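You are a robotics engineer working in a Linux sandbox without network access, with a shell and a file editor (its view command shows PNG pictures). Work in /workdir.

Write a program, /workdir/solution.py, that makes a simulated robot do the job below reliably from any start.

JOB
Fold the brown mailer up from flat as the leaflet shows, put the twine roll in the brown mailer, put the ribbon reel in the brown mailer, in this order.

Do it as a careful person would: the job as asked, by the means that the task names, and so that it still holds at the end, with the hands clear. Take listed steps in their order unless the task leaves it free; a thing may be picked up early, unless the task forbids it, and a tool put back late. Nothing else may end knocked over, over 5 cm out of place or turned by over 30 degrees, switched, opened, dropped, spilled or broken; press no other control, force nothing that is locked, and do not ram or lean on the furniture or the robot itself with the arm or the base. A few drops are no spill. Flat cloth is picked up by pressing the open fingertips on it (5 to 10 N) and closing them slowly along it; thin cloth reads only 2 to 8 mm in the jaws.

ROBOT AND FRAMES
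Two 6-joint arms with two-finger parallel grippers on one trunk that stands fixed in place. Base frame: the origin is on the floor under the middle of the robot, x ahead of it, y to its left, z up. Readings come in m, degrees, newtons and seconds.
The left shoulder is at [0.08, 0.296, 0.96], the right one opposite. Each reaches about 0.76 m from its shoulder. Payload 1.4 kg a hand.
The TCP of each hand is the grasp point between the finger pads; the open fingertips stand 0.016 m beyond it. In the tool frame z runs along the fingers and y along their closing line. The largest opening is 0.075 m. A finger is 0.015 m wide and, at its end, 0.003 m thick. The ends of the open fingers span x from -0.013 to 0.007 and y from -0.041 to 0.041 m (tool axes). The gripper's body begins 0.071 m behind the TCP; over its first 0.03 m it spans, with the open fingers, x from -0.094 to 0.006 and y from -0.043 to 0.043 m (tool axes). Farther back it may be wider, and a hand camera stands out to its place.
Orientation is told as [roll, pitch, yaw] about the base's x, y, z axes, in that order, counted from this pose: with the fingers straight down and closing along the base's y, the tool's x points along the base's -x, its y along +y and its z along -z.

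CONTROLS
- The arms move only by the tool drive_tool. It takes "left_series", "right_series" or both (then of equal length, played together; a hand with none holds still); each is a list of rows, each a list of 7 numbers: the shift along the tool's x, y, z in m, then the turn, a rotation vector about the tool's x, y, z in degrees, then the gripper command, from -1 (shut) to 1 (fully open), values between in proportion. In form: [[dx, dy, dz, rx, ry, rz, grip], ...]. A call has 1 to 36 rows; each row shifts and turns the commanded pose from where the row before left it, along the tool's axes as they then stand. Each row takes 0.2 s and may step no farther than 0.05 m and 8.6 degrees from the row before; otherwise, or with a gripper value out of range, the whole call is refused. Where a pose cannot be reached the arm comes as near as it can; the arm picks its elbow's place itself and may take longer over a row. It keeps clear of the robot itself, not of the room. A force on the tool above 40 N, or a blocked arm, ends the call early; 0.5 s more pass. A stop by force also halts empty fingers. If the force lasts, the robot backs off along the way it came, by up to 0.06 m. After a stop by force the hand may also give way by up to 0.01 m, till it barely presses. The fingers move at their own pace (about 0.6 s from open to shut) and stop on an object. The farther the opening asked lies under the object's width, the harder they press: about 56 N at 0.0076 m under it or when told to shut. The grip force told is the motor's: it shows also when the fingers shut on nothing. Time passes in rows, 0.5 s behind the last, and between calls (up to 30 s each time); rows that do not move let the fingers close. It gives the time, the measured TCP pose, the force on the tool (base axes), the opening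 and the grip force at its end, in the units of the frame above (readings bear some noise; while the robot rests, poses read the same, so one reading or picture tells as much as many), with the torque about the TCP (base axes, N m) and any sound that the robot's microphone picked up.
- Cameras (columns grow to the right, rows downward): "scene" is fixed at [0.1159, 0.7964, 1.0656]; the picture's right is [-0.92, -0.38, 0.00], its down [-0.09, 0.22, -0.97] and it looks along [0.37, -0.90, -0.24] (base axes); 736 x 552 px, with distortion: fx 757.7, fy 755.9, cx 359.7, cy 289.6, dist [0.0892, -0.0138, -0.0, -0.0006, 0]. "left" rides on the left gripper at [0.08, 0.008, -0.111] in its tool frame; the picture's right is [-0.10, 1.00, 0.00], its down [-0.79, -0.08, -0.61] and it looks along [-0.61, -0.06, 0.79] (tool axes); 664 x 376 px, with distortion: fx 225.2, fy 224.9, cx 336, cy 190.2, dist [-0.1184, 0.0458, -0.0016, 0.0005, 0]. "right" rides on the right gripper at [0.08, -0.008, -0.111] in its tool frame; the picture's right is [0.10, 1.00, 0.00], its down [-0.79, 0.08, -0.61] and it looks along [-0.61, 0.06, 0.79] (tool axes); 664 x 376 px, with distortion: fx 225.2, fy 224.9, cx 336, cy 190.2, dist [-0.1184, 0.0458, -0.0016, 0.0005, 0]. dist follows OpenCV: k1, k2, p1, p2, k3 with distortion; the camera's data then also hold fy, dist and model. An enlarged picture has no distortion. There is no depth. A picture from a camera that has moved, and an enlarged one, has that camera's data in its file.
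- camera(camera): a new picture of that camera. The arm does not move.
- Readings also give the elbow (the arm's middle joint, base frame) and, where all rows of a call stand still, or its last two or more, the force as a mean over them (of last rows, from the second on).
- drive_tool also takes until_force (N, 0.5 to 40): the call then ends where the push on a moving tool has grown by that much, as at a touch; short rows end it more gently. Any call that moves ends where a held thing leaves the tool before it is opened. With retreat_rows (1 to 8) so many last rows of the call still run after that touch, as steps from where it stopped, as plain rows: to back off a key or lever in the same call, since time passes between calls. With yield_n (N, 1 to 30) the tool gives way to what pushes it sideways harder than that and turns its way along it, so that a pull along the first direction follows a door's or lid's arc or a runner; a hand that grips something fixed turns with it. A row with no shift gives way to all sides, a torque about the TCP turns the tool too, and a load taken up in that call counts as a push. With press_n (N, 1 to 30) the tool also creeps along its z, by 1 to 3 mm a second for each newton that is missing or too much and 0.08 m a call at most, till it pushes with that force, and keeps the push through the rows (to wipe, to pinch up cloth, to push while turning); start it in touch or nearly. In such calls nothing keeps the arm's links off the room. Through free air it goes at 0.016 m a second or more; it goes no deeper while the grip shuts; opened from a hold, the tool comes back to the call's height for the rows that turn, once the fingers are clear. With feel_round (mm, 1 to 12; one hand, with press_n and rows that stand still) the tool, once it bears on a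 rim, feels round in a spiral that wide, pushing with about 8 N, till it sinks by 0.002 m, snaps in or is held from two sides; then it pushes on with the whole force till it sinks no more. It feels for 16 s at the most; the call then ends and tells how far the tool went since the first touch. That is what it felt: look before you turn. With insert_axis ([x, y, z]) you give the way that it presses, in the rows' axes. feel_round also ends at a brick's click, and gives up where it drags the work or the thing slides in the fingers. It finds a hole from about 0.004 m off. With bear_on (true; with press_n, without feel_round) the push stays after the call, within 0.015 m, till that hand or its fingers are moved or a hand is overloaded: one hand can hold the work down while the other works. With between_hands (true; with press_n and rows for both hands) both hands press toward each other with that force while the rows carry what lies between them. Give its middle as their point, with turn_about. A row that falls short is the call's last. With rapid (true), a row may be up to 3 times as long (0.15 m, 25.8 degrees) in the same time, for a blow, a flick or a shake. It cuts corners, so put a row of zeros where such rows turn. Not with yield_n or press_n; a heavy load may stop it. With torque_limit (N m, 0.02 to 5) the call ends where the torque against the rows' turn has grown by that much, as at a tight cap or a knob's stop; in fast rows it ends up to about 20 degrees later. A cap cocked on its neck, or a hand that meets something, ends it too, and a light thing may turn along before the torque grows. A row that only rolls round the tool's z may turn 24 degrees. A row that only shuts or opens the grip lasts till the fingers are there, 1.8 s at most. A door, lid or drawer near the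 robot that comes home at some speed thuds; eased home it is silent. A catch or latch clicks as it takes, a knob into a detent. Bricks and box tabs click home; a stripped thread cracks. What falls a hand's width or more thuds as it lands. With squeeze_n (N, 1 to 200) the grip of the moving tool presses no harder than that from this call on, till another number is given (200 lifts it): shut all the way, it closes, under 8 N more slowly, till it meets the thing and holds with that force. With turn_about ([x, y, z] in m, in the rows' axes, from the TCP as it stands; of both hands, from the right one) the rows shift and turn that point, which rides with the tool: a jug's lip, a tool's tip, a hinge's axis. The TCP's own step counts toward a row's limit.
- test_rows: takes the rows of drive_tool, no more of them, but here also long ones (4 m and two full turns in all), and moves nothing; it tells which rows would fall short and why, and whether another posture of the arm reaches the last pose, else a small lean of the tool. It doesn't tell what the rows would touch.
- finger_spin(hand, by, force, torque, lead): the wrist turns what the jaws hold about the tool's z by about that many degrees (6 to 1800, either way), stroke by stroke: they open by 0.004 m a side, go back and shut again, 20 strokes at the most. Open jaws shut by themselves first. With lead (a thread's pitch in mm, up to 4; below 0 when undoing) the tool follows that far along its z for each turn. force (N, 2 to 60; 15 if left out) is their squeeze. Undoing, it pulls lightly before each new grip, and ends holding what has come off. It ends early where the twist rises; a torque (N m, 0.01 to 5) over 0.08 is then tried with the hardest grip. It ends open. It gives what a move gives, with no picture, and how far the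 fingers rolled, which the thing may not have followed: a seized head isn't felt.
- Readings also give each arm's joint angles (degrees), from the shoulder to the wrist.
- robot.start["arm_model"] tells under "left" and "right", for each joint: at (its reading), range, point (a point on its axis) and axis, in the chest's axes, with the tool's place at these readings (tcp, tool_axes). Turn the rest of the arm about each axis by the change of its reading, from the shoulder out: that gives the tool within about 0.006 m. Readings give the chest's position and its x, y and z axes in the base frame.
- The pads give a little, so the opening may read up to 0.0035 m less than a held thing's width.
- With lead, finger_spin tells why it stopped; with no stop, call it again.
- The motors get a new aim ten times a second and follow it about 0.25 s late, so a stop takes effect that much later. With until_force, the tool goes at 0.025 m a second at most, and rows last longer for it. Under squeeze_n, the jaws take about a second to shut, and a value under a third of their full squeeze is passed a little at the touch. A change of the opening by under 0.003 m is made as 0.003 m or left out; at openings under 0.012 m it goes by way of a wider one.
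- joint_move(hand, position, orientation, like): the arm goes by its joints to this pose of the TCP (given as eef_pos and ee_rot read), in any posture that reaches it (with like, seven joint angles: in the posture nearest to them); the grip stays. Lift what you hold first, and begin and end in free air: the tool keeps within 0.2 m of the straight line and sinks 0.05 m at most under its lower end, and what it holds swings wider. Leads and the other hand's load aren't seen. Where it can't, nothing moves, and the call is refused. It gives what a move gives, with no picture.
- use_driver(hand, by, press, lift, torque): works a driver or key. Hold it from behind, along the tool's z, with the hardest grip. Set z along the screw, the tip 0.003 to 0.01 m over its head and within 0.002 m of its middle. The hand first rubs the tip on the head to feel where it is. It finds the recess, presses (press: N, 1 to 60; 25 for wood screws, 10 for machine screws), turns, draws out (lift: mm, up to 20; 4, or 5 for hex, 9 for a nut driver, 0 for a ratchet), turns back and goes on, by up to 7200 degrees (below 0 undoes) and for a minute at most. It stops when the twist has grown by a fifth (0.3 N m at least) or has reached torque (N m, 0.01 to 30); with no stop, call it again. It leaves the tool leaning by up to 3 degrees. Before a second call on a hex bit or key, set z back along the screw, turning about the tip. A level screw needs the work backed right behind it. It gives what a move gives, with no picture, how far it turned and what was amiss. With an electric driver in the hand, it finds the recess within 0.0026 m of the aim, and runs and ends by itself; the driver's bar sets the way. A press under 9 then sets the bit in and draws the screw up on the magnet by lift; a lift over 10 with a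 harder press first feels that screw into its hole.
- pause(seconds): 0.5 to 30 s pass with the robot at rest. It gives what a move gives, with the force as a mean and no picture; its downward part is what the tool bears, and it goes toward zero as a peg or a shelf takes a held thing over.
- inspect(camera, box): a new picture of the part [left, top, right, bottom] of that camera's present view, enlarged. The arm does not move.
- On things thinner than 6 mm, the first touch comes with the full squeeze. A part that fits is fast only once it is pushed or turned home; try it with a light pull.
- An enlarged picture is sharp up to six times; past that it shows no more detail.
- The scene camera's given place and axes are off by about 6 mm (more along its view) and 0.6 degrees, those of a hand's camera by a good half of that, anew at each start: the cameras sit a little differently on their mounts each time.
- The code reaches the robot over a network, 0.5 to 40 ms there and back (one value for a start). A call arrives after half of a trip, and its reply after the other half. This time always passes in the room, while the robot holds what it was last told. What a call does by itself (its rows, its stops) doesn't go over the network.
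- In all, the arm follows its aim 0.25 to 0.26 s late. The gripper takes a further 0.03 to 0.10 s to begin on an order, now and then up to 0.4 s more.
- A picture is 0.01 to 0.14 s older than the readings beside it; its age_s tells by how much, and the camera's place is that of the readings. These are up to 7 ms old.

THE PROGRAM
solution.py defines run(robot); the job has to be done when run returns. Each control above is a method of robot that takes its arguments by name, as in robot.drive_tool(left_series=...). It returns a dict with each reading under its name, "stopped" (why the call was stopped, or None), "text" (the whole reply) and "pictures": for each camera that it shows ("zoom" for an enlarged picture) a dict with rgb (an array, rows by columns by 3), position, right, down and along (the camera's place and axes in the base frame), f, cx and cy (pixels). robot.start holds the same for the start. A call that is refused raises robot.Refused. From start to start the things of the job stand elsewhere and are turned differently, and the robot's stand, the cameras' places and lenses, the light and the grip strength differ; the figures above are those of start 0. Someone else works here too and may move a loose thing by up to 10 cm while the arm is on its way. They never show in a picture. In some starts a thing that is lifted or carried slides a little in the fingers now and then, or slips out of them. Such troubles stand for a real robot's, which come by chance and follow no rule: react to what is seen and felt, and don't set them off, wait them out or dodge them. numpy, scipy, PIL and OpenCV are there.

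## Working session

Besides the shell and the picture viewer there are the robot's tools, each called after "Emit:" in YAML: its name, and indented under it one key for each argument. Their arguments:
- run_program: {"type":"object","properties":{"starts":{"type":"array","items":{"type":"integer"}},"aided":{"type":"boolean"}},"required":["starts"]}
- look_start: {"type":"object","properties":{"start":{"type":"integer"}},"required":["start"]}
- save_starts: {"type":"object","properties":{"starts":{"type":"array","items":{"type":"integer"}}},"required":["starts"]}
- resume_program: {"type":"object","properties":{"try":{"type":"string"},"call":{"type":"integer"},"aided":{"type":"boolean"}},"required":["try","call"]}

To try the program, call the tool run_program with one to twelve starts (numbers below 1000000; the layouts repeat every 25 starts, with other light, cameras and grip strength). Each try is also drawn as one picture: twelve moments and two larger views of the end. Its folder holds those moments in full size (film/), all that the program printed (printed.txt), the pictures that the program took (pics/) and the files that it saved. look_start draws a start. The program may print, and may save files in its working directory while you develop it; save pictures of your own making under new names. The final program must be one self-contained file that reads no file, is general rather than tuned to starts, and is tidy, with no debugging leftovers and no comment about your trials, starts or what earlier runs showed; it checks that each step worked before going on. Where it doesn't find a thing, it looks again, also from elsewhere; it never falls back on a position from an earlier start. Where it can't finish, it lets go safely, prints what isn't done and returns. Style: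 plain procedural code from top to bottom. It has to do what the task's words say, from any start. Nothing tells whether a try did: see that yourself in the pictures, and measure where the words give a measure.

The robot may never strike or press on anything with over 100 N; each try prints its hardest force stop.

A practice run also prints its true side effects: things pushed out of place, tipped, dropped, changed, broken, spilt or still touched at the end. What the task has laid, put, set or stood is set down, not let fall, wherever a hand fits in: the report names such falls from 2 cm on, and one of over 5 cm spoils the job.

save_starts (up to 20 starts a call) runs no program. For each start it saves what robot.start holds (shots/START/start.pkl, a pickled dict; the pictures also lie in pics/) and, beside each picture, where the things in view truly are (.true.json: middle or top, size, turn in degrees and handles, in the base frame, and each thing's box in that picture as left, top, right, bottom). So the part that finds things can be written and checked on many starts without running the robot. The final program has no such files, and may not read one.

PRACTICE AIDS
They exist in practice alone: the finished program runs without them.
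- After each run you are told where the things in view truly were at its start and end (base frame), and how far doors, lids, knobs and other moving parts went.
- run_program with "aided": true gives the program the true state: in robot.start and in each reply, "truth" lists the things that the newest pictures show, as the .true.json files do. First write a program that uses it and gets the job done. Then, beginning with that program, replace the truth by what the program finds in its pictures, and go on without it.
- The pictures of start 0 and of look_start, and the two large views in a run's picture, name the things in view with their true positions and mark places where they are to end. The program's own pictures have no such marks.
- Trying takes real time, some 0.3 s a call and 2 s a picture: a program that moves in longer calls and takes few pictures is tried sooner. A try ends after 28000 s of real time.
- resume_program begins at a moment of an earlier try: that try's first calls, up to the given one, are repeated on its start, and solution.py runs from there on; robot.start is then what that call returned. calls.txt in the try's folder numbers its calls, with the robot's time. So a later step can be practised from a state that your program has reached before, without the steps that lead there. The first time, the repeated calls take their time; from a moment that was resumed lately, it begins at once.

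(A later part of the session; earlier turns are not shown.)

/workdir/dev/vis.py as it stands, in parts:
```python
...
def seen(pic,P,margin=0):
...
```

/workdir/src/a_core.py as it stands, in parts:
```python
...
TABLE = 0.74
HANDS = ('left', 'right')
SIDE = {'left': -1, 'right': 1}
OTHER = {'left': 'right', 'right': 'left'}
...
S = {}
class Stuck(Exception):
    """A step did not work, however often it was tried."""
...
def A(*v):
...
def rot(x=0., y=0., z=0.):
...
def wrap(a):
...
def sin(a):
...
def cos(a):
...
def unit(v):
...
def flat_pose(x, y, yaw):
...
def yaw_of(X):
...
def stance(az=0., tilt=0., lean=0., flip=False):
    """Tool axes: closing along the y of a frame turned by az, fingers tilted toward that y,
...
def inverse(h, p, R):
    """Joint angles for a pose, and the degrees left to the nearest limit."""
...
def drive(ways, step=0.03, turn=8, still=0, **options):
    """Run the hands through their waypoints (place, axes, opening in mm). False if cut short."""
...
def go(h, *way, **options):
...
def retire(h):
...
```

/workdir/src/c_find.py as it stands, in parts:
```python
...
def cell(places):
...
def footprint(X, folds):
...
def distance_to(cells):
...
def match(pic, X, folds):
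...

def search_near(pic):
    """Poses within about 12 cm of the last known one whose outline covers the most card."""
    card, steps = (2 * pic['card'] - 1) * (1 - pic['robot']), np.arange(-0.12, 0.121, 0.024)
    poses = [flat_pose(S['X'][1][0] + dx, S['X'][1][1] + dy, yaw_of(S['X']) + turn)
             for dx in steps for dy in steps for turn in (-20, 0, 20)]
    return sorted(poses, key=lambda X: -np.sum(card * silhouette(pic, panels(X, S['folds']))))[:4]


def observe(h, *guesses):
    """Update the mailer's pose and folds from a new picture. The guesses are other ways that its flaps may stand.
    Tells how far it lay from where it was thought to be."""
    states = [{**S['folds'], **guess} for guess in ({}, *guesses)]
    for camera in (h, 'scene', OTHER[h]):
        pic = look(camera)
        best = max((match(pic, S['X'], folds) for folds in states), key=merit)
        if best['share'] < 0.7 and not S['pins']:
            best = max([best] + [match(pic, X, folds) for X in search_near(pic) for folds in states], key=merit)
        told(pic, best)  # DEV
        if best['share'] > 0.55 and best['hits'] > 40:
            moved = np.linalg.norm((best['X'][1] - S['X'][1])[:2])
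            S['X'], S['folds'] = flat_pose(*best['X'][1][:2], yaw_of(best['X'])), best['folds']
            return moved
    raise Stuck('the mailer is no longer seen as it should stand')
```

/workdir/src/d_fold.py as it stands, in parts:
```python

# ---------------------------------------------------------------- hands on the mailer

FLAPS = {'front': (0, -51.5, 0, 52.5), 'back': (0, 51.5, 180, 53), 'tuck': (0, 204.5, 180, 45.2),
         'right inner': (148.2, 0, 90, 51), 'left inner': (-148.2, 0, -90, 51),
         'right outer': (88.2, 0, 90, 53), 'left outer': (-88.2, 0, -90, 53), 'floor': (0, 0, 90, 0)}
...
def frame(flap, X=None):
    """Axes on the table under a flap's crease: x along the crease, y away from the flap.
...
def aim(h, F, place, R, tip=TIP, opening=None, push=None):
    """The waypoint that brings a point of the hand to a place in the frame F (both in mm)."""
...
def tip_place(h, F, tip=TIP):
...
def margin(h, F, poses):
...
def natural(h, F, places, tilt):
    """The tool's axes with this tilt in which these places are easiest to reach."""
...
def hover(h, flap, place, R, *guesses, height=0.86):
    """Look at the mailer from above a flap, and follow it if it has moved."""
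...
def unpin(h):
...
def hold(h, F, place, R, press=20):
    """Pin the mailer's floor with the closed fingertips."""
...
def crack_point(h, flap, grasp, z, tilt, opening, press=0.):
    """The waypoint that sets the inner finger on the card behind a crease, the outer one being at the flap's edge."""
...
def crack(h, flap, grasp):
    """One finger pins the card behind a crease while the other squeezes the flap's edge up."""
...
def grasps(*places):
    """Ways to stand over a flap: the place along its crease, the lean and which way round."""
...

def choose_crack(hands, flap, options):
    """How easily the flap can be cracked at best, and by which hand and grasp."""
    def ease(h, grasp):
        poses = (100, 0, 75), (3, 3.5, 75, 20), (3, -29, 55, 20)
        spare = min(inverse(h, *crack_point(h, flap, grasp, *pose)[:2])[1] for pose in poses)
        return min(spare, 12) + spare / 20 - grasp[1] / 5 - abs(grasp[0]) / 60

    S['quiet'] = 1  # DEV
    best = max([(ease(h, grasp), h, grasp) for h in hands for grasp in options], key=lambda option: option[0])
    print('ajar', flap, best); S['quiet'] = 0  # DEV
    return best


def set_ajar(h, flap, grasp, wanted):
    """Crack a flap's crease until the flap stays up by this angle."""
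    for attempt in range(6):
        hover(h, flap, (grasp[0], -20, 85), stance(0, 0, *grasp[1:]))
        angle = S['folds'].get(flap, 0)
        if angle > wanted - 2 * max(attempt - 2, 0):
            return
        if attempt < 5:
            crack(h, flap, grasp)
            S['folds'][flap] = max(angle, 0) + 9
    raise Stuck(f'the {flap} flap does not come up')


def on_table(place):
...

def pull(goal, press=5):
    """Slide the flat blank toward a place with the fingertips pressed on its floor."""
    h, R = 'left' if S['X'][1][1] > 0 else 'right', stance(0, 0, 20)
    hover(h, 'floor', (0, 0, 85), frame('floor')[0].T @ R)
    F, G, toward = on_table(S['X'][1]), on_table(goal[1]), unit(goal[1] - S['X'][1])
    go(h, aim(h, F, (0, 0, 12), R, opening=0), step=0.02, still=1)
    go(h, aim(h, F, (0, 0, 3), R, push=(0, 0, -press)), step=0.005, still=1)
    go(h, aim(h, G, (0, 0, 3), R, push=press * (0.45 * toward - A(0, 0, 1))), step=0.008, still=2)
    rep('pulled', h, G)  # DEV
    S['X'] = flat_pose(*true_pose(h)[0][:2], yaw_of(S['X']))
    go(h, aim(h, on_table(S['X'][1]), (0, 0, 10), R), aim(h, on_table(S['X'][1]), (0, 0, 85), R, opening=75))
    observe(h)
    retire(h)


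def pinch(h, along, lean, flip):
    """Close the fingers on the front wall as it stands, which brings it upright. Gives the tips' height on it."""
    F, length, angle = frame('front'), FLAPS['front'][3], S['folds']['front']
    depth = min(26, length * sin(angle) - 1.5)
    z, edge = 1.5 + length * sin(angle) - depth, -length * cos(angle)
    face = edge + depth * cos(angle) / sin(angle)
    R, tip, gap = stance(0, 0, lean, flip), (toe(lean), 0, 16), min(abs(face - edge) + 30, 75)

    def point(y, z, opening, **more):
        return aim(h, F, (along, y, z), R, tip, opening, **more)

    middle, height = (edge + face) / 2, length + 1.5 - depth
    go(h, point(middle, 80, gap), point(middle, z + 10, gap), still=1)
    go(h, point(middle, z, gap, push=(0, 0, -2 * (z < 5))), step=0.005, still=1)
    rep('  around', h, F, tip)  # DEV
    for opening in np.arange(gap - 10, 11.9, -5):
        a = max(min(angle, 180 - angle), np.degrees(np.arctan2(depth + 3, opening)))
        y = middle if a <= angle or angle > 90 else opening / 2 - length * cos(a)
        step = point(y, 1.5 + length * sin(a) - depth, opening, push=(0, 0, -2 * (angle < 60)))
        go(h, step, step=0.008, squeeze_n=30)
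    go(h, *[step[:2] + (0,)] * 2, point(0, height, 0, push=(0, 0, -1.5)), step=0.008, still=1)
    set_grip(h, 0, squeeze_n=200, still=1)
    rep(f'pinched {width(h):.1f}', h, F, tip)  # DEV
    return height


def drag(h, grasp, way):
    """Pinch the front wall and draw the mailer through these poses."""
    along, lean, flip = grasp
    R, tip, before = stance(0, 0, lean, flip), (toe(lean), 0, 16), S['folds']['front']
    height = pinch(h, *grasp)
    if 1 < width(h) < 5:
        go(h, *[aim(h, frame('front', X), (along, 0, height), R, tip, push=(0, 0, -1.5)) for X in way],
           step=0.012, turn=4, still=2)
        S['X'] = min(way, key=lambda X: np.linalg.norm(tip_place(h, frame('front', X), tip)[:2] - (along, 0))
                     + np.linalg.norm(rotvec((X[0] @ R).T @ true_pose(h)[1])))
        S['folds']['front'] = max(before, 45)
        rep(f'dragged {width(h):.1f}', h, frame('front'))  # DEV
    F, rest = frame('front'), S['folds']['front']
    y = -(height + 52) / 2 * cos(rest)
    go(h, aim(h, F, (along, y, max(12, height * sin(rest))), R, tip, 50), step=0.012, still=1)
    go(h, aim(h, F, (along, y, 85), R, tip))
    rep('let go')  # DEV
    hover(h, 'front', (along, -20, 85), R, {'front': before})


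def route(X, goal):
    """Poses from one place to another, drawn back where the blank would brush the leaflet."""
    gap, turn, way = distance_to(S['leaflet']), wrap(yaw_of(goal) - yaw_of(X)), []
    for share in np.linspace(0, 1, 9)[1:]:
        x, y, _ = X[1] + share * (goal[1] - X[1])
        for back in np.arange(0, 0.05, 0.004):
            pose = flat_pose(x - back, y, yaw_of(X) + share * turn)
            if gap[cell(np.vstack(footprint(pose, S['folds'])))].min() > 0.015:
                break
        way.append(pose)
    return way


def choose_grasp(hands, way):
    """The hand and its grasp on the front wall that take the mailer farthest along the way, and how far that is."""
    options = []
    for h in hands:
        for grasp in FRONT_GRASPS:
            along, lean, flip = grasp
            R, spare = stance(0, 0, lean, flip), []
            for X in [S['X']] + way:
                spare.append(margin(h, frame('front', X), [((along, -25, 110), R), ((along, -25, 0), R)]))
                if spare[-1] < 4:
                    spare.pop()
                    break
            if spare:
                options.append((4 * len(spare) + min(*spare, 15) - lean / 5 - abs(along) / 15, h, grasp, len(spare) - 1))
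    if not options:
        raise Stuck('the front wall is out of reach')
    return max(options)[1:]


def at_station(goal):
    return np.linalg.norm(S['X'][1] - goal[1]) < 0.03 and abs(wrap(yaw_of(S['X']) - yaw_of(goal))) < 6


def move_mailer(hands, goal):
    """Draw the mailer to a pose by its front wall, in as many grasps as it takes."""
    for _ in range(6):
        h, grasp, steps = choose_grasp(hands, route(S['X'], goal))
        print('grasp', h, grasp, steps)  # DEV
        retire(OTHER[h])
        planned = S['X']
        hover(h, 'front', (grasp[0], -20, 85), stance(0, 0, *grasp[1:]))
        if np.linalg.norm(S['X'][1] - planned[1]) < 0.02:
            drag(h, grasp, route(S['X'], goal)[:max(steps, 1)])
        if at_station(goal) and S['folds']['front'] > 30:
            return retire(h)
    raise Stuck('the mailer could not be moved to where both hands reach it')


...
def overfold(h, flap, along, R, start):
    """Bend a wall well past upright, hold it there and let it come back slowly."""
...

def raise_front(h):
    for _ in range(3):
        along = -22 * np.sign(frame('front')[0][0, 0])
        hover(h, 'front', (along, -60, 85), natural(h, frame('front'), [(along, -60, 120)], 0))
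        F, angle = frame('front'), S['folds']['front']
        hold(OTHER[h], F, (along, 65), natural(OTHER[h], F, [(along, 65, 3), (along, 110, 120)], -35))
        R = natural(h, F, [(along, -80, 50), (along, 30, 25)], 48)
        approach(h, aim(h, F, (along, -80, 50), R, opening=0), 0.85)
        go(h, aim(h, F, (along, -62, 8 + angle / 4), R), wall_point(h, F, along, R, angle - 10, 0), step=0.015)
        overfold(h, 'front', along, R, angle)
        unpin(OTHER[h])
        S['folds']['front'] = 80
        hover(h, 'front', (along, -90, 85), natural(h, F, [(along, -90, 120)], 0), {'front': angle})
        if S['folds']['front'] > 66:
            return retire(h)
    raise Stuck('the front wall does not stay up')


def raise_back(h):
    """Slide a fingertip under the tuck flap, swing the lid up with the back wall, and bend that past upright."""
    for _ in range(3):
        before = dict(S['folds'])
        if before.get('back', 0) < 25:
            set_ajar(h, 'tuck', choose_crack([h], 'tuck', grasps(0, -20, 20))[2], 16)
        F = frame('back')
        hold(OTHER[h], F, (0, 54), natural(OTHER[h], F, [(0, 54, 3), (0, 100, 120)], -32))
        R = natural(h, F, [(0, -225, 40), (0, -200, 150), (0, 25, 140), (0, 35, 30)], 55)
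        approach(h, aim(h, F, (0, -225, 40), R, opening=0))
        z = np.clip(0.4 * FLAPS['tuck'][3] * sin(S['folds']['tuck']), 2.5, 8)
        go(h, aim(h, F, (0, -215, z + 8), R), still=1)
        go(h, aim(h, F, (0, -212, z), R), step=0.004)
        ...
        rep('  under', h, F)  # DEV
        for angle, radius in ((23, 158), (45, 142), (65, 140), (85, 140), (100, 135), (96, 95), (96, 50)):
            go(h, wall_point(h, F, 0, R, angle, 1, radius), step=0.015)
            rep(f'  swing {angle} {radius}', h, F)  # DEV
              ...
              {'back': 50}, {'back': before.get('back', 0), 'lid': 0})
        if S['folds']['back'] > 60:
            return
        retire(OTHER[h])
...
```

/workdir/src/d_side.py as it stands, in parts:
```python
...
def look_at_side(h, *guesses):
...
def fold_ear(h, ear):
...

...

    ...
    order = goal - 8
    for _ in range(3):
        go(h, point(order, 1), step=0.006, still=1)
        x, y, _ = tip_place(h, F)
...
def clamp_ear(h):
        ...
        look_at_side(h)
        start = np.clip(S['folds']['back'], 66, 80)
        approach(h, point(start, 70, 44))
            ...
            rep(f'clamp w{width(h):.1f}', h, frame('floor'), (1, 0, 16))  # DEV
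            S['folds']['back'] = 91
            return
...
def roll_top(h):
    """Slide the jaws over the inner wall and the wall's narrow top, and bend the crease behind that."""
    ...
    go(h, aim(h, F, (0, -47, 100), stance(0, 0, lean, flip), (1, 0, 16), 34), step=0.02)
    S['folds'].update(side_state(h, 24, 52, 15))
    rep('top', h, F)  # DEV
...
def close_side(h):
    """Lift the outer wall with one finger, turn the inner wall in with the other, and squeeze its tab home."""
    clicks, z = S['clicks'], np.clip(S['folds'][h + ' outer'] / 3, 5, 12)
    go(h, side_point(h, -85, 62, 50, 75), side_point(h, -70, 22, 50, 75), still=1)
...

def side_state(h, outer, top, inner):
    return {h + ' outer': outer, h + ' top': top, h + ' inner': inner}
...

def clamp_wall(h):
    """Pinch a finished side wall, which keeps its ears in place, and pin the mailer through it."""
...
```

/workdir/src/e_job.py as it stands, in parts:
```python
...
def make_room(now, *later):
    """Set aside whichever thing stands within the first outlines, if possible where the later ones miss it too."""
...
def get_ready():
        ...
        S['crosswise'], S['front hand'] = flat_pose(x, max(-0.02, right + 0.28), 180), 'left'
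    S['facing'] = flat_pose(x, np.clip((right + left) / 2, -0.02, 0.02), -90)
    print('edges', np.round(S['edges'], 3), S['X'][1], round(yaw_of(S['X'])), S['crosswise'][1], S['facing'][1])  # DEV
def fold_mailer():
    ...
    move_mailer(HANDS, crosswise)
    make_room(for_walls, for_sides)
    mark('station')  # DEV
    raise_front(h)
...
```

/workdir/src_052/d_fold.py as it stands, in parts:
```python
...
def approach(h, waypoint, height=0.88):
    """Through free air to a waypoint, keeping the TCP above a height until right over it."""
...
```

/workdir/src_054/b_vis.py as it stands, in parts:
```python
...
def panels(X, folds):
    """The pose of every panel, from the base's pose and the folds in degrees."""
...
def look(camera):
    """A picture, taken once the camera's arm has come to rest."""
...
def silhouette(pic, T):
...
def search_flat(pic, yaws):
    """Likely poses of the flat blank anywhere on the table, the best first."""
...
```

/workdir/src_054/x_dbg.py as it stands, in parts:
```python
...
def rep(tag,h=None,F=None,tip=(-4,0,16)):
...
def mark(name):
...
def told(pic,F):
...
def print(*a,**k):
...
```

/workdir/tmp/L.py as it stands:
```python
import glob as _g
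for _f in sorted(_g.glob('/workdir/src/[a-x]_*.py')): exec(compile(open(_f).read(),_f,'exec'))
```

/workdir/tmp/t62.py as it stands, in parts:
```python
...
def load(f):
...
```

```bash
cd /workdir && cat tmp/cd.py | head -80; cat tmp/t61.py | head -50; nproc; free -g | head -2
```

```text
exec(open('tmp/L.py').read())
from scipy.spatial import ConvexHull
D,_=pickle.load(open('runs/037_start9/back.pkl','rb')); S.update(D)
def lumps(opening):
    def block(xs,ys,zs): return [(x,y,z) for x in xs for y in ys for z in zs]
    parts=[block((-94,6),(-44,44),(-71,-101)),block((-78,-10),(-34,34),(-101,-200)),block((-20,90),(-6,6),(-112,-128)),block((72,108),(-18,18),(-102,-138))]
    for s in (-1,1):
        lv=[block(xs,(s*opening/2,s*(opening/2+t)),(z,)) for xs,t,z in (((-10,1),3,16),((-33,3),11,-15),((-50,4),14,-26),((-90,5),18,-41),((-92,6),24,-71))]
        parts+=[a+b for a,b in zip(lv,lv[1:])]
    return [np.array(p,float) for p in parts]
_H={}
def hulls(o):
    o=round(o)
    if o not in _H: _H[o]=[ConvexHull(p).equations for p in lumps(o)]
    return _H[o]
PTS={}
for n,p in BLANK.items():
    l=(p['loops'][0][:,:2]*1000).astype(np.float32); lo,hi=l.min(0),l.max(0)
    g=[(u,v,1.5) for u in np.arange(lo[0],hi[0],4) for v in np.arange(lo[1],hi[1],4) if cv2.pointPolygonTest(l,(float(u),float(v)),False)>0]
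    PTS[n]=np.vstack([np.array(g).reshape(-1,3)/1000,p['points']])
def dist(p,R,o,P):
    Q=(P-p)@R*1000
    d=np.min([(Q@e[:,:3].T+e[:,3]).max(1) for e in hulls(o)],0)-1.5
    return d
def clear(p,R,o,X,folds):
    T=panels(X,folds); out={}
    for n,(Rn,t) in T.items():
        d=dist(p,R,o,PTS[n]@Rn.T+t); i=d.argmin(); out[n]=(d[i],PTS[n][i]*1000)
    out['table']=(min((l@R.T)[:,2].min() for l in lumps(o))+(p[2]-TABLE)*1000,None)
    return out
def hands_gap(a,b):
    (p,R,o),(q,Q,w)=a,b
    P=np.vstack([(l[:,None]*t+l[None]*(1-t)).reshape(-1,3) for l in lumps(w) for t in (.25,.5,1)])/1000@Q.T+q
    return dist(p,R,o,P).min()+1.5
XE=flat_pose(.42,0,-90); FE=(np.eye(3),XE[1])
exec(open('tmp/cd.py').read())
S['X']=XE; F=frame('floor')
base={'front':80,'back':70,'lid':-4,'tuck':22,**{f'{h} {e} ear':92 for h in HANDS for e in ('front','back')},'left inner':15,'right inner':15}
def show(tag,p,R,o,folds):
    c=clear(p,R,o,XE,{**base,**folds}); print(tag,{k:round(v[0]) for k,v in c.items() if v[0]<7})
hold_r=tool_pose(F,(-5,-45,3),stance(0,20,33))
for B in (70,91): show(f'hold B{B}',*hold_r,0,{'back':B})
for wall in (70,80,91):
    R=stance(0,0,wall-47); place=A(51.5+20.5*cos(wall)-33.5*sin(wall),85,1.5+20.5*sin(wall)+33.5*cos(wall))
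    for off,o in ((70,44),(35,44),(0,44),(0,3)):
        P=tool_pose(F,place-off*R[:,2],R,(1,0,16)); show(f'clamp {wall} {off} {o} gap {hands_gap((*P,o),(*hold_r,0)):.0f}',*P,o,{'back':wall,'front':82})
for y,x,z in ((150,-85,55),(72,-85,34),(72,-61,34)):
    P=tool_pose(F,(x,y,z),stance(0,-55,8)); show(f'straighten {x,y,z} gap {hands_gap((*P,0),(*hold_r,0)):.0f}',*P,0,{'front':74})
for ear,end,R in (('back',1,stance(0,-50,40)),('front',-1,stance(0,-48,12))):
    for B in (68,76):
      for pl in ((end*84,171,64),(end*84,121,24)):
        show(f'{ear} {B} {pl}',*tool_pose(F,pl,R),0,{'left back ear':0 if ear=='back' else 92,'left front ear':0,'back':B,'front':B+8})
2
               total        used        free      shared  buff/cache   available
Mem:               3           0           3           0           0           3
```

```bash
cd /workdir && ls runs/055_start4 | head -30; sed -n '/MARK clamped/,/MARK left/p' runs/055_start4/log.txt | cut -c1-150; grep -i -c click runs/055_start4/calls.txt; tail -3 runs/055_start4/calls.txt | cut -c1-300
```

```text
calls.txt
clamped.pkl
ears.pkl
film
film.png
left.pkl
log.txt
pics
printed.txt
ribbo.pkl
right.pkl
solution.py
twine.pkl
v023.pkl
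v024.pkl
v025.pkl
v026.pkl
v027.pkl
v028.pkl
v029.pkl
v030.pkl
v031.pkl
v032.pkl
v033.pkl
v034.pkl
v035.pkl
== MARK clamped call 460 t 779.8
  SEE26 right [469, 7] -94 d[3,-3,-1] y1.0 227 0.93 F88/82 tuck32 B89/86 lid-7 ri17 li16
  (-101, np.float64(4.919704497790957)) w36 [-102.    7.] |  | M[-3,3,0] y-1 t0 
  (-96, 24) w36 [-97.  24.] | ro5 rt2 ri20 |  
  (-76, 32) w30 [-79.  30.] | ro9 rt6 ri26 |  
  deep w24.5 d-4.2 x4.0 | ro22 rt3 ri18 | M[-3,4,0] y0 t0 
  deep w16.3 d0.3 x4.0 | ro25 |  
  deep w13.7 d0.9 x5.4 |  |  
  clamped w2.9 d3.6 | ro26 rt11 ri5 |   r:[0,-44,24] f[-1,-1,2]
  roll 22 48 w2.9 | ro22 rt13 ri8 |   r:[1,-48,20] f[-2,2,1]
  roll 10 45 w3.1 | ro8 rt29 ri10 | M[-3,3,-1] y-1 t0  r:[-1,-52,6] f[-2,1,3]
  roll 6 32 w3.1 | ro1 rt48 |   r:[-2,-51,1] f[5,1,0]
  roll 5 18 w2.9 | rt62 |   r:[-2,-54,0] f[-3,-1,6]
  roll 4 4 w2.9 | rt74 ri12 |   r:[-3,-51,2] f[0,-1,7]
  roll 3 -8 w2.9 | rt83 ri14 |   r:[-2,-51,3] f[5,2,5]
  roll 3 -18 w3.1 | rt90 ri18 |   r:[-2,-50,4] f[-2,-1,7]
  lifted w2.6 | ro31 rt60 ri8 | M[-3,3,0] y-1 t0  r:[-1,-41,33] f[0,-2,-3]
top | rt51 ri15 |   r:[3,-48,99] f[2,2,-2]
  SEE27 right [470, 7] -94 d[3,-2,-1] y0.6 211 0.92 F91/82 tuck33 B88 lid-7 ri13 li16 ro13 rt52
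  (-62, np.float64(5.0)) w74 [-63.   7.] | ro12 | M[-3,2,0] y-1 t0 
  (-50, np.float64(5.0)) w74 [-51.   6.] |  |  
  (-44, 17) w74 [-45.  14.] | ro18 |  
  (-36, 28) w74 [-39.  24.] | ro30 |  
  (-22, 37) w75 [-21.  40.] | rbe84 ro58 | M[-3,2,0] y-1 t1 
  (-2, 39) w74 [-1. 43.] | rbe89 ro85 | M[-3,2,0] y-1 t0 
  (-2, 38) w54 [-2. 37.] |  |  
  (-2, 37) w46 [-1. 35.] | rt66 ri21 |  
  (-2, 36) w36 [-0. 39.] | rfe92 ro87 rt82 ri26 |  
  (-2, 34) w27 [-0. 38.] | rfe89 ri57 | M[-3,2,-1] y-1 t0 
  (-2, 24) w27 [-0. 20.] | ro88 rt84 ri72 |  
  (-2, 14) w24 [-1.  6.] | ri83 |  
CUT stopped in row 2 (right hand): the held thing left the tool; the comma []
CUT stopped in row 3 (right hand): the held thing left the tool; the comma []
  (-2, 14) w18 [4. 6.] | rt77 ri93 | M[-6,5,1] y-1 t1 
  down 4 w9.1 | ro90 rt70 ri110 | M[-4,4,1] y-1 t1  r:[-10,6,8] f[1,1,1]
  down 10 w8.6 |  | M[-4,3,0] y-1 t1  r:[-11,5,7] f[1,1,5]
  down 18 w8.6 |  |   r:[-14,3,6] f[2,2,13]
closed 0 | rt72 ri107 | M[-2,3,1] y0 t1 
  SEE28 right [470, 5] -94 d[3,-3,-1] y-0.1 186 0.93 F96/82 tuck31 B87 lid-5 ri100 li16 ro91 rt81/73
clamp wall w8.6 | lfe93 lbe87 rt75 ri105 | M[-2,2,0] y0 t0  r:[-8,3,14] f[-1,-1,18]
unpin | lbe86 |  
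== MARK right call 529 t 875.2
  SEE29 left [471, 9] -94 d[-2,-1,-1] y-0.0 230 0.93 F99/82 tuck31 B89/86 lid-8 ri100/105 li18 ro96/90 rt81/76
  (-101, np.float64(3.989716430275562)) w36 [-102.    5.] |  | M[2,1,0] y0 t0 
  (-96, 24) w36 [-98.  22.] | lo4 li20 | M[2,1,0] y0 t1 
  (-76, 32) w30 [-81.  30.] | lo8 lt5 li26 |  
  deep w24.0 d-5.0 x4.0 | lo20 lt4 li19 rt77 ri104 | M[3,2,1] y0 t1 
  deep w14.4 d-2.8 x4.0 | lo23 |  
  deep w14.2 d-0.1 x7.8 |  |  
  clamped w2.9 d4.1 | lo26 lt13 li2 | M[3,2,0] y0 t1  l:[-3,-43,24] f[-4,-1,-1]
  roll 22 48 w2.9 | lt14 |   l:[-3,-47,22] f[0,2,0]
  roll 10 45 w3.6 | lo12 lt30 li6 | M[3,2,-1] y0 t0  l:[-2,-52,8] f[0,1,3]
  roll 6 32 w3.8 | lo2 lt54 |   l:[-1,-53,1] f[-4,1,0]
  roll 5 18 w3.4 | lo-0 lt70 li3 | M[2,1,-1] y0 t0  l:[0,-52,1] f[-1,0,5]
  roll 4 4 w2.9 | lt80 li7 |   l:[-1,-53,2] f[-6,3,3]
  roll 3 -8 w2.9 | lt89 li8 |   l:[0,-51,3] f[4,-2,9]
  roll 3 -18 w2.9 | lt97 li10 |   l:[0,-49,4] f[5,-2,9]
  lifted w2.6 | lo26 lt65 li7 rt78 ri102 | M[3,2,1] y0 t1  l:[-3,-44,34] f[0,-2,-3]
top | lo10 lt55 li14 | M[3,2,0] y0 t0  l:[-4,-48,98] f[2,-1,-3]
  SEE30 left [473, 10] -93 d[-4,-1,0] y0.2 225 0.93 F104/82 tuck31 B89/85 lid-9 ri100/103 li18/14 ro96/90 rt82/78 lo12 lt51/55
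  (-62, np.float64(5.0)) w74 [-63.   8.] |  | M[4,1,0] y-0 t0 
  (-50, np.float64(5.0)) w74 [-51.   8.] |  |  
  (-44, 17) w74 [-46.  14.] | lo14 | M[4,1,1] y-0 t1 
  (-36, 28) w75 [-40.  24.] | lo25 |  
  (-22, 37) w75 [-24.  37.] | lo49 | M[4,1,2] y-0 t1 
  (-2, 39) w74 [-3. 40.] | lbe88 lo81 | M[4,1,0] y-0 t1 
  (-2, 38) w54 [-1. 41.] | lo84 | M[4,1,1] y-0 t1 
  (-2, 37) w44 [-0. 34.] | lo86 lt71 li19 | M[4,1,0] y-0 t0 
  (-2, 36) w36 [ 1. 35.] | lo89 lt84 li30 | M[4,1,-1] y-0 t0 
  (-2, 34) w25 [ 1. 39.] | lbe89 lt89 li48 |  
  (-2, 24) w25 [ 0. 20.] | lfe90 li67 |  
  (-2, 14) w25 [-0.  6.] | B84 li72 |  
  (-2, 14) w19 [-0.  7.] | lt78 li92 |  
  down 4 w8.9 | lt76 li104 |   l:[11,5,8] f[2,0,2]
  down 10 w8.6 |  |   l:[13,6,6] f[0,0,6]
  down 18 w8.6 |  |   l:[16,7,4] f[-2,3,13]
closed 0 | lt78 li101 | M[4,1,0] y-0 t0 
  SEE31 left [473, 9] -94 d[-3,-1,-1] y-0.0 201 0.95 F108/83 tuck31 B90/84 lid-11 ri100 li100 ro96/90 rt82/79 lo90 lt81
unpin | li100 | M[3,1,-1] y0 t0 
== MARK left call 590 t 961.3
0
632 1020.9 s camera
633 1021.7 s drive_tool
634 1024.8 s drive_tool
```

```bash
cd /workdir && grep -n -B12 -A12 -i "click" runs/052_*/printed.txt | cut -c1-190 | head -70; grep -i "inner wall\|wall top\|outer wall\|tab" runs/055_start4/printed.txt | cut -c1-250 | head; python3 - <<'E'
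import json,glob
f=sorted(glob.glob('/workdir/runs/055_start4/pics/*.true.json'))
print(len(f))
if f:
    for t in json.load(open(f[-1]))['things']:
        if 'right' in t['name'] or t['name']=='brown mailer': print(t)
E
```

```text
46-  (-22, 37) w75 | rbe87 ro59 |   r:[-9,-23,38] f[1,-3,2]
47-  (39, 58) w75 x[-0.05 -0.12] | rbe90 ro90 |   r:[-9,-2,40] f[-1,-2,2]
48-  (38, 56) w52 x[-0.13 -0.33] |  |   r:[-10,-1,40] f[2,-2,-3]
49-  (37, 38) w45 x[-0.24 -0.09] | rt65 ri19 | M[-3,3,-1] y-0 t0  r:[-12,-1,35] f[1,-1,-6]
50-  (36, 19) w34 x[-0.36 -0.04] | rt87 ri27 |   r:[-11,-1,36] f[-1,-3,6]
51-  (34, 0) w27 x[-0.58 -0.33] | rfe93 rt98 ri37 |   r:[-10,0,36] f[-2,-2,3]
52-  (24, 0) w26 x[-0.71 -0.55] | ri52 |   r:[-10,-1,26] f[-1,0,5]
53-CUT stopped in row 3 (right hand): the held thing left the tool; the comma []
54-  (14, 0) w25 x[-0.74  0.  ] | rfe89 rt84 ri78 | M[-2,6,0] y1 t1  r:[-14,-2,9] f[0,0,0]
55-  (14, 0) w19 x[-0.61  0.6 ] | rt77 ri92 | M[-2,6,0] y1 t0  r:[-14,-3,8] f[4,3,1]
56-  down 4 {'squeeze_n': 12} 17.1 g8.1 | rt75 ri96 |   r:[-9,5,10] f[0,0,3]
57-== MARK squeezed call 449 t 772.4
58:  down 10 {'squeeze_n': 20} 8.7 g32.3 | rt81 ri100 | M[-2,5,-1] y1 t0  r:[-13,3,6] f[1,1,4] heard: click
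59-  down 18 {} 8.7 g32.8 |  |   r:[-16,3,4] f[1,2,12]
60-  down 0 {} 8.7 g32.2 |  |   r:[-10,2,9] f[0,1,-2]
61-  open |  | M[-2,5,0] y1 t0  r:[-11,2,11] f[0,-1,-2]
62-  up |  |   r:[-8,3,86] f[1,1,-2]
63-  seen right [429.11  -8.43] -89.7 vs truth [ 0.59 -2.34 -0.34] 0.1 192 0.92
64-  seen scene [429.4   -5.89] -89.8 vs truth [0.87 0.2  0.26] 0.0 269 1.02
65-== MARK side call 460 t 783.2
0
```

```bash
cd /workdir && cp -r src src_055 && python3 - <<'E'
import re
def sub(path, old, new, cnt=1):
    s=open(path).read(); assert s.count(old)>=1, (path, old[:60]); open(path,'w').write(s.replace(old,new) if cnt==0 else s.replace(old,new,cnt))
def between(path, a, b, new):
    s=open(path).read(); i=s.index(a); j=s.index(b,i) if b else len(s); open(path,'w').write(s[:i]+new+s[j:])
f='src/d_fold.py'
between(f,'def search_near(pic):','# ---------------------------------------------------------------- hands on the mailer','''def search_near(pic):
    """Poses within about 12 cm of the last known one whose outline covers the most card."""
    card, steps = (2 * pic['card'] - 1) * (1 - pic['robot']), np.arange(-0.12, 0.121, 0.024)
    poses = [flat_pose(S['X'][1][0] + dx, S['X'][1][1] + dy, yaw_of(S['X']) + turn)
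             for dx in steps for dy in steps for turn in (-20, 0, 20)]
    return sorted(poses, key=lambda X: -np.sum(card * silhouette(pic, panels(X, S['folds']))))[:4]


def observe(h, *guesses):
    """Update the mailer's pose from a new picture, and note how its flaps are seen to stand.
    The guesses are other ways that they may stand. Tells how far it lay from where it was thought to be."""
    states = [{**S['folds'], **guess} for guess in ({}, *guesses)]
    for camera in (h, 'scene', OTHER[h]):
        pic = look(camera)
        best = max((match(pic, S['X'], folds) for folds in states), key=merit)
        if best['share'] < 0.7 and not S['pins']:
            poses = search_near(pic) if S['folds'] else search_flat(pic, range(0, 360, 4))
            best = max([best] + [match(pic, X, folds) for X in poses for folds in states], key=merit)
        told(pic, best)  # DEV
        if best['share'] > 0.55 and best['hits'] > 40:
            moved = np.linalg.norm((best['X'][1] - S['X'][1])[:2])
            S['X'], S['seen'] = flat_pose(*best['X'][1][:2], yaw_of(best['X'])), best['folds']
            return moved
    raise Stuck('the mailer is no longer seen as it should stand')


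def adopt(*flaps):
    """Take these flaps to stand as they were last seen. Gives the first one's angle."""
    S['folds'].update({flap: S['seen'][flap] for flap in flaps if flap in S['seen']})
    return S['folds'].get(flaps[0], 0)


''')
sub(f,"        angle = S['folds'].get(flap, 0)\n","        angle = adopt(flap)\n")
between(f,'def pull(goal, press=5):','def pinch(h, along','''def route(X, goal, steps=8):
    """Poses from one place to another, drawn back where the blank would brush the leaflet."""
    gap, turn, way = distance_to(S['leaflet']), wrap(yaw_of(goal) - yaw_of(X)), []
    for share in np.linspace(0, 1, steps + 1)[1:]:
        x, y, _ = X[1] + share * (goal[1] - X[1])
        for back in np.arange(0, 0.05, 0.004):
            pose = flat_pose(x - back, y, yaw_of(X) + share * turn)
            if gap[cell(np.vstack(footprint(pose, S['folds'])))].min() > 0.015:
                break
        way.append(pose)
    return way


def at_station(goal):
    return np.linalg.norm(S['X'][1] - goal[1]) < 0.025 and abs(wrap(yaw_of(S['X']) - yaw_of(goal))) < 6


def under(X, spot):
    return on_table(X[1] + X[0] @ spot)


def plan_slide(way):
    """How many steps of the way both hands can slide the blank, and each one's spot on it and its axes for that."""
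    plans = []
    for line in range(-40, 41, 10):
        poses = [X for X in [S['X']] + way if abs(line + wrap(yaw_of(X) - yaw_of(S['X']))) < 42]
        choice = {}
        for h in HANDS:
            spot, options = A(0, 0.015, 0) - SIDE[h] * 0.095 * S['X'][0].T @ A(-sin(line), cos(line), 0), []
            for tilt, lean in ((0, 0), (5, 12), (10, 25), (20, 35), (28, 42)):
                R, count = stance(0, SIDE[h] * tilt, lean), 0
                while count < len(poses) and margin(h, under(poses[count], spot), [((0, 0, z), R) for z in (85, -40)]) > 6:
                    count += 1
                options.append((count - lean / 30, count, (spot, R)))
            choice[h] = max(options, key=lambda option: option[0])
        merits, counts, _ = zip(*choice.values())
        plans.append((min(merits) + sum(merits) / 100 - abs(line) / 100, min(counts) - 1, {h: choice[h][2] for h in HANDS}))
    return max(plans, key=lambda plan: plan[0])[1:]


def slide(goal, press=12):
    """Press the fingertips of both hands on the flat blank and slide it toward a pose."""
    steps, spots = plan_slide(route(S['X'], goal))
    print('slide', steps, [(np.round(spot[:2] * 1000), np.round(R[:, 2], 2)) for spot, R in spots.values()])  # DEV
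    if steps < 1:
        raise Stuck('the mailer is out of reach')

    def tips(X):
        return {h: under(X, spots[h][0])[1] for h in HANDS}

    def bear(stops, z, force=0., opening=0, **options):
        """Through stops, each with both tips' places and the places that they are drawn toward."""
        return drive({h: [aim(h, on_table(at[h]), (0, 0, z), spots[h][1], opening=opening,
                              push=force * (0.45 * unit(toward[h] - at[h]) - A(0, 0, 1))) for at, toward in stops]
                      for h in HANDS}, **options)

    for h in HANDS:
        approach(h, aim(h, under(S['X'], spots[h][0]), (0, 0, 85), spots[h][1], opening=75))
    if observe('left' if S['X'][1][1] > 0 else 'right') > 0.02:
        return [retire(h) for h in HANDS]
    way = [tips(X) for X in [S['X']] + route(S['X'], goal, 24)]
    ahead = way[1:] + [{h: 2 * way[-1][h] - way[-2][h] for h in HANDS}]
    stops = list(zip(way, ahead))[:3 * steps + 1]
    bear([(way[0], way[0])], 12, step=0.02, still=1)
    bear([(way[0], way[0])], 3, 3, step=0.005)
    bear([(way[0], way[0])], 3, press, step=0.012, still=1)
    rep('  pressed', 'left', on_table(way[0]['left'])); rep('  ', 'right', on_table(way[0]['right']))  # DEV
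    bear(stops[:1], 3, press, step=0.012)
    bear(stops[1:], 3, press, step=0.05, still=3)
    rep('  slid', 'left', on_table(stops[-1][0]['left'])); rep('  ', 'right', on_table(stops[-1][0]['right']))  # DEV
    now = {h: A(*tip_place(h, on_table((0, 0)))[:2] / 1000, TABLE) for h in HANDS}
    across, before = now['left'] - now['right'], way[0]['left'] - way[0]['right']
    R = rot(z=np.degrees(np.arctan2(across[1], across[0]) - np.arctan2(before[1], before[0]))) @ S['X'][0]
    S['X'] = R, (now['left'] + now['right']) / 2 - R @ A(0, 0.015, 0)
    bear([(now, now)], 3, press, step=0.012)
    bear([(now, now)], 10, step=0.012)
    bear([(now, now)], 85, opening=75)
    rep('  lifted')  # DEV
    observe('left' if S['X'][1][1] > 0 else 'right')


def slide_to(goal):
    for _ in range(8):
        if at_station(goal):
            return
        slide(goal)
    raise Stuck('the mailer could not be slid to where both hands reach it')


''')
s=open(f).read()
i=s.rindex('def route(X, goal):'); j=s.index('def choose_grasp'); s=s[:i]+s[j:]
i=s.rindex('def at_station(goal):'); j=s.index('def move_mailer'); s=s[:i]+s[j:]
open(f,'w').write(s)
sub(f,"    hover(h, 'front', (along, -20, 85), R, {'front': before})\n","    hover(h, 'front', (along, -20, 85), R)\n    adopt('front')\n")
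between(f,'def raise_front(h):','def raise_back(h):','''def slip_under(h, F, flap, along, edge, R):
    """Run the closed fingertips along the table, in under the raised edge of a flap."""
    z = np.clip(0.4 * FLAPS[flap][3] * sin(S['folds'][flap]), 4, 8)
    approach(h, aim(h, F, (along, edge - 27, 40), R, opening=0))
    go(h, aim(h, F, (along, edge - 17, z + 8), R), still=1)
    go(h, aim(h, F, (along, edge - 14, z), R), step=0.004)
    go(h, aim(h, F, (along, edge + 10, z + 1), R), step=0.01)
    rep('  under', h, F)  # DEV


def raise_front(h):
    for _ in range(3):
        along = -26 * np.sign(frame('front')[0][0, 0])
        set_ajar(h, 'front', choose_crack(h, 'front', grasps(along, 2 * along)), 15)
        F, angle = frame('front'), S['folds']['front']
        retire(h)
        hold(OTHER[h], F, (along, 65), natural(OTHER[h], F, [(along, 65, 3), (along, 110, 120)], -35))
        R = natural(h, F, [(along, -80, 50), (along, 30, 25)], 48)
        slip_under(h, F, 'front', along, -52.5, R)
        overfold(h, 'front', along, R, max(angle, 25))
        unpin(OTHER[h])
        S['folds']['front'] = 80
        hover(h, 'front', (along, -90, 85), natural(h, F, [(along, -90, 120)], 0), {'front': angle})
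        if adopt('front') > 66:
            return retire(h)
    raise Stuck('the front wall does not stay up')


''')
between(f,"        approach(h, aim(h, F, (0, -225, 40), R, opening=0))","        for angle, radius in ((23","""        slip_under(h, F, 'tuck', 0, -198, R)
        go(h, aim(h, F, (0, -172, 22), R), step=0.01)
""")
sub(f,"choose_crack([h], 'tuck', grasps(0, -20, 20))[2]","choose_crack(h, 'tuck', grasps(0, -20, 20))")
sub(f,"        if S['folds']['back'] > 60:\n","        if adopt('back', 'lid', 'tuck') > 60:\n")
between(f,'def choose_crack(','def set_ajar','''def choose_crack(h, flap, options):
    """The grasp with which the flap is easiest to crack."""
    def ease(grasp):
        poses = (100, 0, 75), (3, 3.5, 75, 20), (3, -29, 55, 20)
        spare = min(inverse(h, *crack_point(h, flap, grasp, *pose)[:2])[1] for pose in poses)
        return min(spare, 12) + spare / 20 - grasp[1] / 5 - abs(grasp[0]) / 60

    S['quiet'] = 1  # DEV
    print('ajar', flap, max(options, key=ease), round(max(map(ease, options)))); S['quiet'] = 0  # DEV
    return max(options, key=ease)


''')
f='src/d_side.py'
sub(f,"        start = np.clip(S['folds']['back'], 66, 80)","        start = np.clip(S['seen']['back'], 66, 80)")
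sub(f,"S['folds']['back'] = 91","S['folds']['back'] = 86")
sub(f,"side_state(h, 24, 52, 15)","side_state(h, 14, 52, 15)")
sub(f,"np.clip(S['folds'][h + ' outer'] / 3, 5, 12)","np.clip(S['seen'][h + ' outer'] / 3, 5, 12)")
between(f,'def side_state(h','def clamp_wall','''def seat(h):
    """Lay the closed fingers across the top of a side wall and press its tab down into the slot."""
    F, R = frame(h + ' outer'), stance(0, 55, 28, h == 'left')

    def point(z, force=0.):
        push = A(0, 0, -force)
        return aim(h, F, (-8 * SIDE[h], 19, z), R, (1, 0, 16), 0, push)

    go(h, point(90), point(66), still=1)
    go(h, point(54, 2), step=0.005)
    rep('  on top', h, F, (1, 0, 16))  # DEV
    for force in (8, 16):
        go(h, point(53, force), step=0.01, still=2)
        rep(f'  seat {force}', h, F, (1, 0, 16))  # DEV
    go(h, point(54), step=0.012)
    go(h, point(90))


def side_state(h, outer, top, inner):
    return {h + ' outer': outer, h + ' top': top, h + ' inner': inner}


def fold_side(h):
    look_at_side(h)
    roll_top(h)
    for _ in range(2):
        look_at_side(h)
        close_side(h)
        S['folds'].update(side_state(h, 90, 85, 95))
        look_at_side(h, side_state(h, 53, 45, 65), side_state(h, 14, 52, 20))
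        if S['seen'][h + ' outer'] > 75:
            seat(h)
            return rep('seated')
        adopt(h + ' outer', h + ' top', h + ' inner')
    raise Stuck(f'the tab of the {h} wall is not in its slot')


''')
f='src/e_job.py'
between(f,"    for _ in range(3):\n        if choose_crack","    make_room(for_walls, for_sides)\n","""    make_room([shape for X in [S['X']] + route(S['X'], crosswise) for shape in footprint(X, {})], for_walls, for_sides)
    mark('room')  # DEV
    slide_to(crosswise)
    for hand in HANDS:
        retire(hand)
""")
sub(f,"S['facing'] = flat_pose(x, np.clip","S['facing'] = flat_pose(max(x, 0.42), np.clip")
E
grep -n "def fold_mailer" -A32 src/e_job.py; cat tmp/fake.py | sed -n 40,44p
```

```text
167:def fold_mailer():
168-    crosswise, facing, h = S['crosswise'], S['facing'], S['front hand']
169-    for_walls = [patch(crosswise, 120, -240, 430)] + footprint(crosswise, {})
170-    for_walls += sweep(crosswise, facing, {'front': 80, 'back': 70})
171-    for_sides = [patch(facing, 330, -140, 110), patch(facing, 150, 0, 400), patch(facing, 700, -400, -55)]
172-
173-    for _ in range(3):
174-        if choose_crack(HANDS, 'front', FRONT_GRASPS)[0] > 4:
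175-            break
176-        nearer = flat_pose(0.42, 0, yaw_of(S['X']))
177-        make_room(sweep(S['X'], nearer, {}) + sweep(nearer, crosswise, {}), for_walls, for_sides)
178-        pull(nearer)
179-    make_room(sweep(S['X'], crosswise, {}), for_walls, for_sides)
180-    mark('room')  # DEV
181-    _, first, grasp = choose_crack(HANDS, 'front', FRONT_GRASPS)
182-    set_ajar(first, 'front', grasp, 15)
183-    move_mailer(HANDS, crosswise)
184-    make_room(for_walls, for_sides)
185-    mark('station')  # DEV
186-    raise_front(h)
187-    mark('front')  # DEV
188-    raise_back(OTHER[h])
189-    mark('back')  # DEV
190-    move_mailer([h], facing)
191-    make_room(for_sides)
192-    mark('turned')  # DEV
193-
194-    for h in ('right', 'left'):
195-        retire(OTHER[h])
196-        set_ajar(h, h + ' inner', (-12 * SIDE[h], 25, h == 'left'), 13)
197-    mark('ajar')  # DEV
198-    fold_ends()
199-
        c=(items['twine roll'][1]+items['ribbon reel'][1])/2; b=max(.66,max(p[:,0].max() for p in footprint(flat_pose(*m['centre'][:2],m['yaw']),{}))+.02,items['twine roll'][0]+.06,items['ribbon reel'][0]+.06)
        edges=(b-.42,b,c-.375,c+.375); leaf=(GRID[...,0]>b)&(abs(GRID[...,1]-c)<.22)
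    def calibrate(): S['X']=flat_pose(*m['centre'][:2],m['yaw']); return True
    def find_thing(name,pics=()): S['at'].setdefault(name,items[name]); return True
    def survey(pics): S['edges'],S['leaflet']=edges,leafTraceback (most recent call last):
  File "<stdin>", line 7, in <module>
  File "<stdin>", line 5, in between
ValueError: substring not found
```

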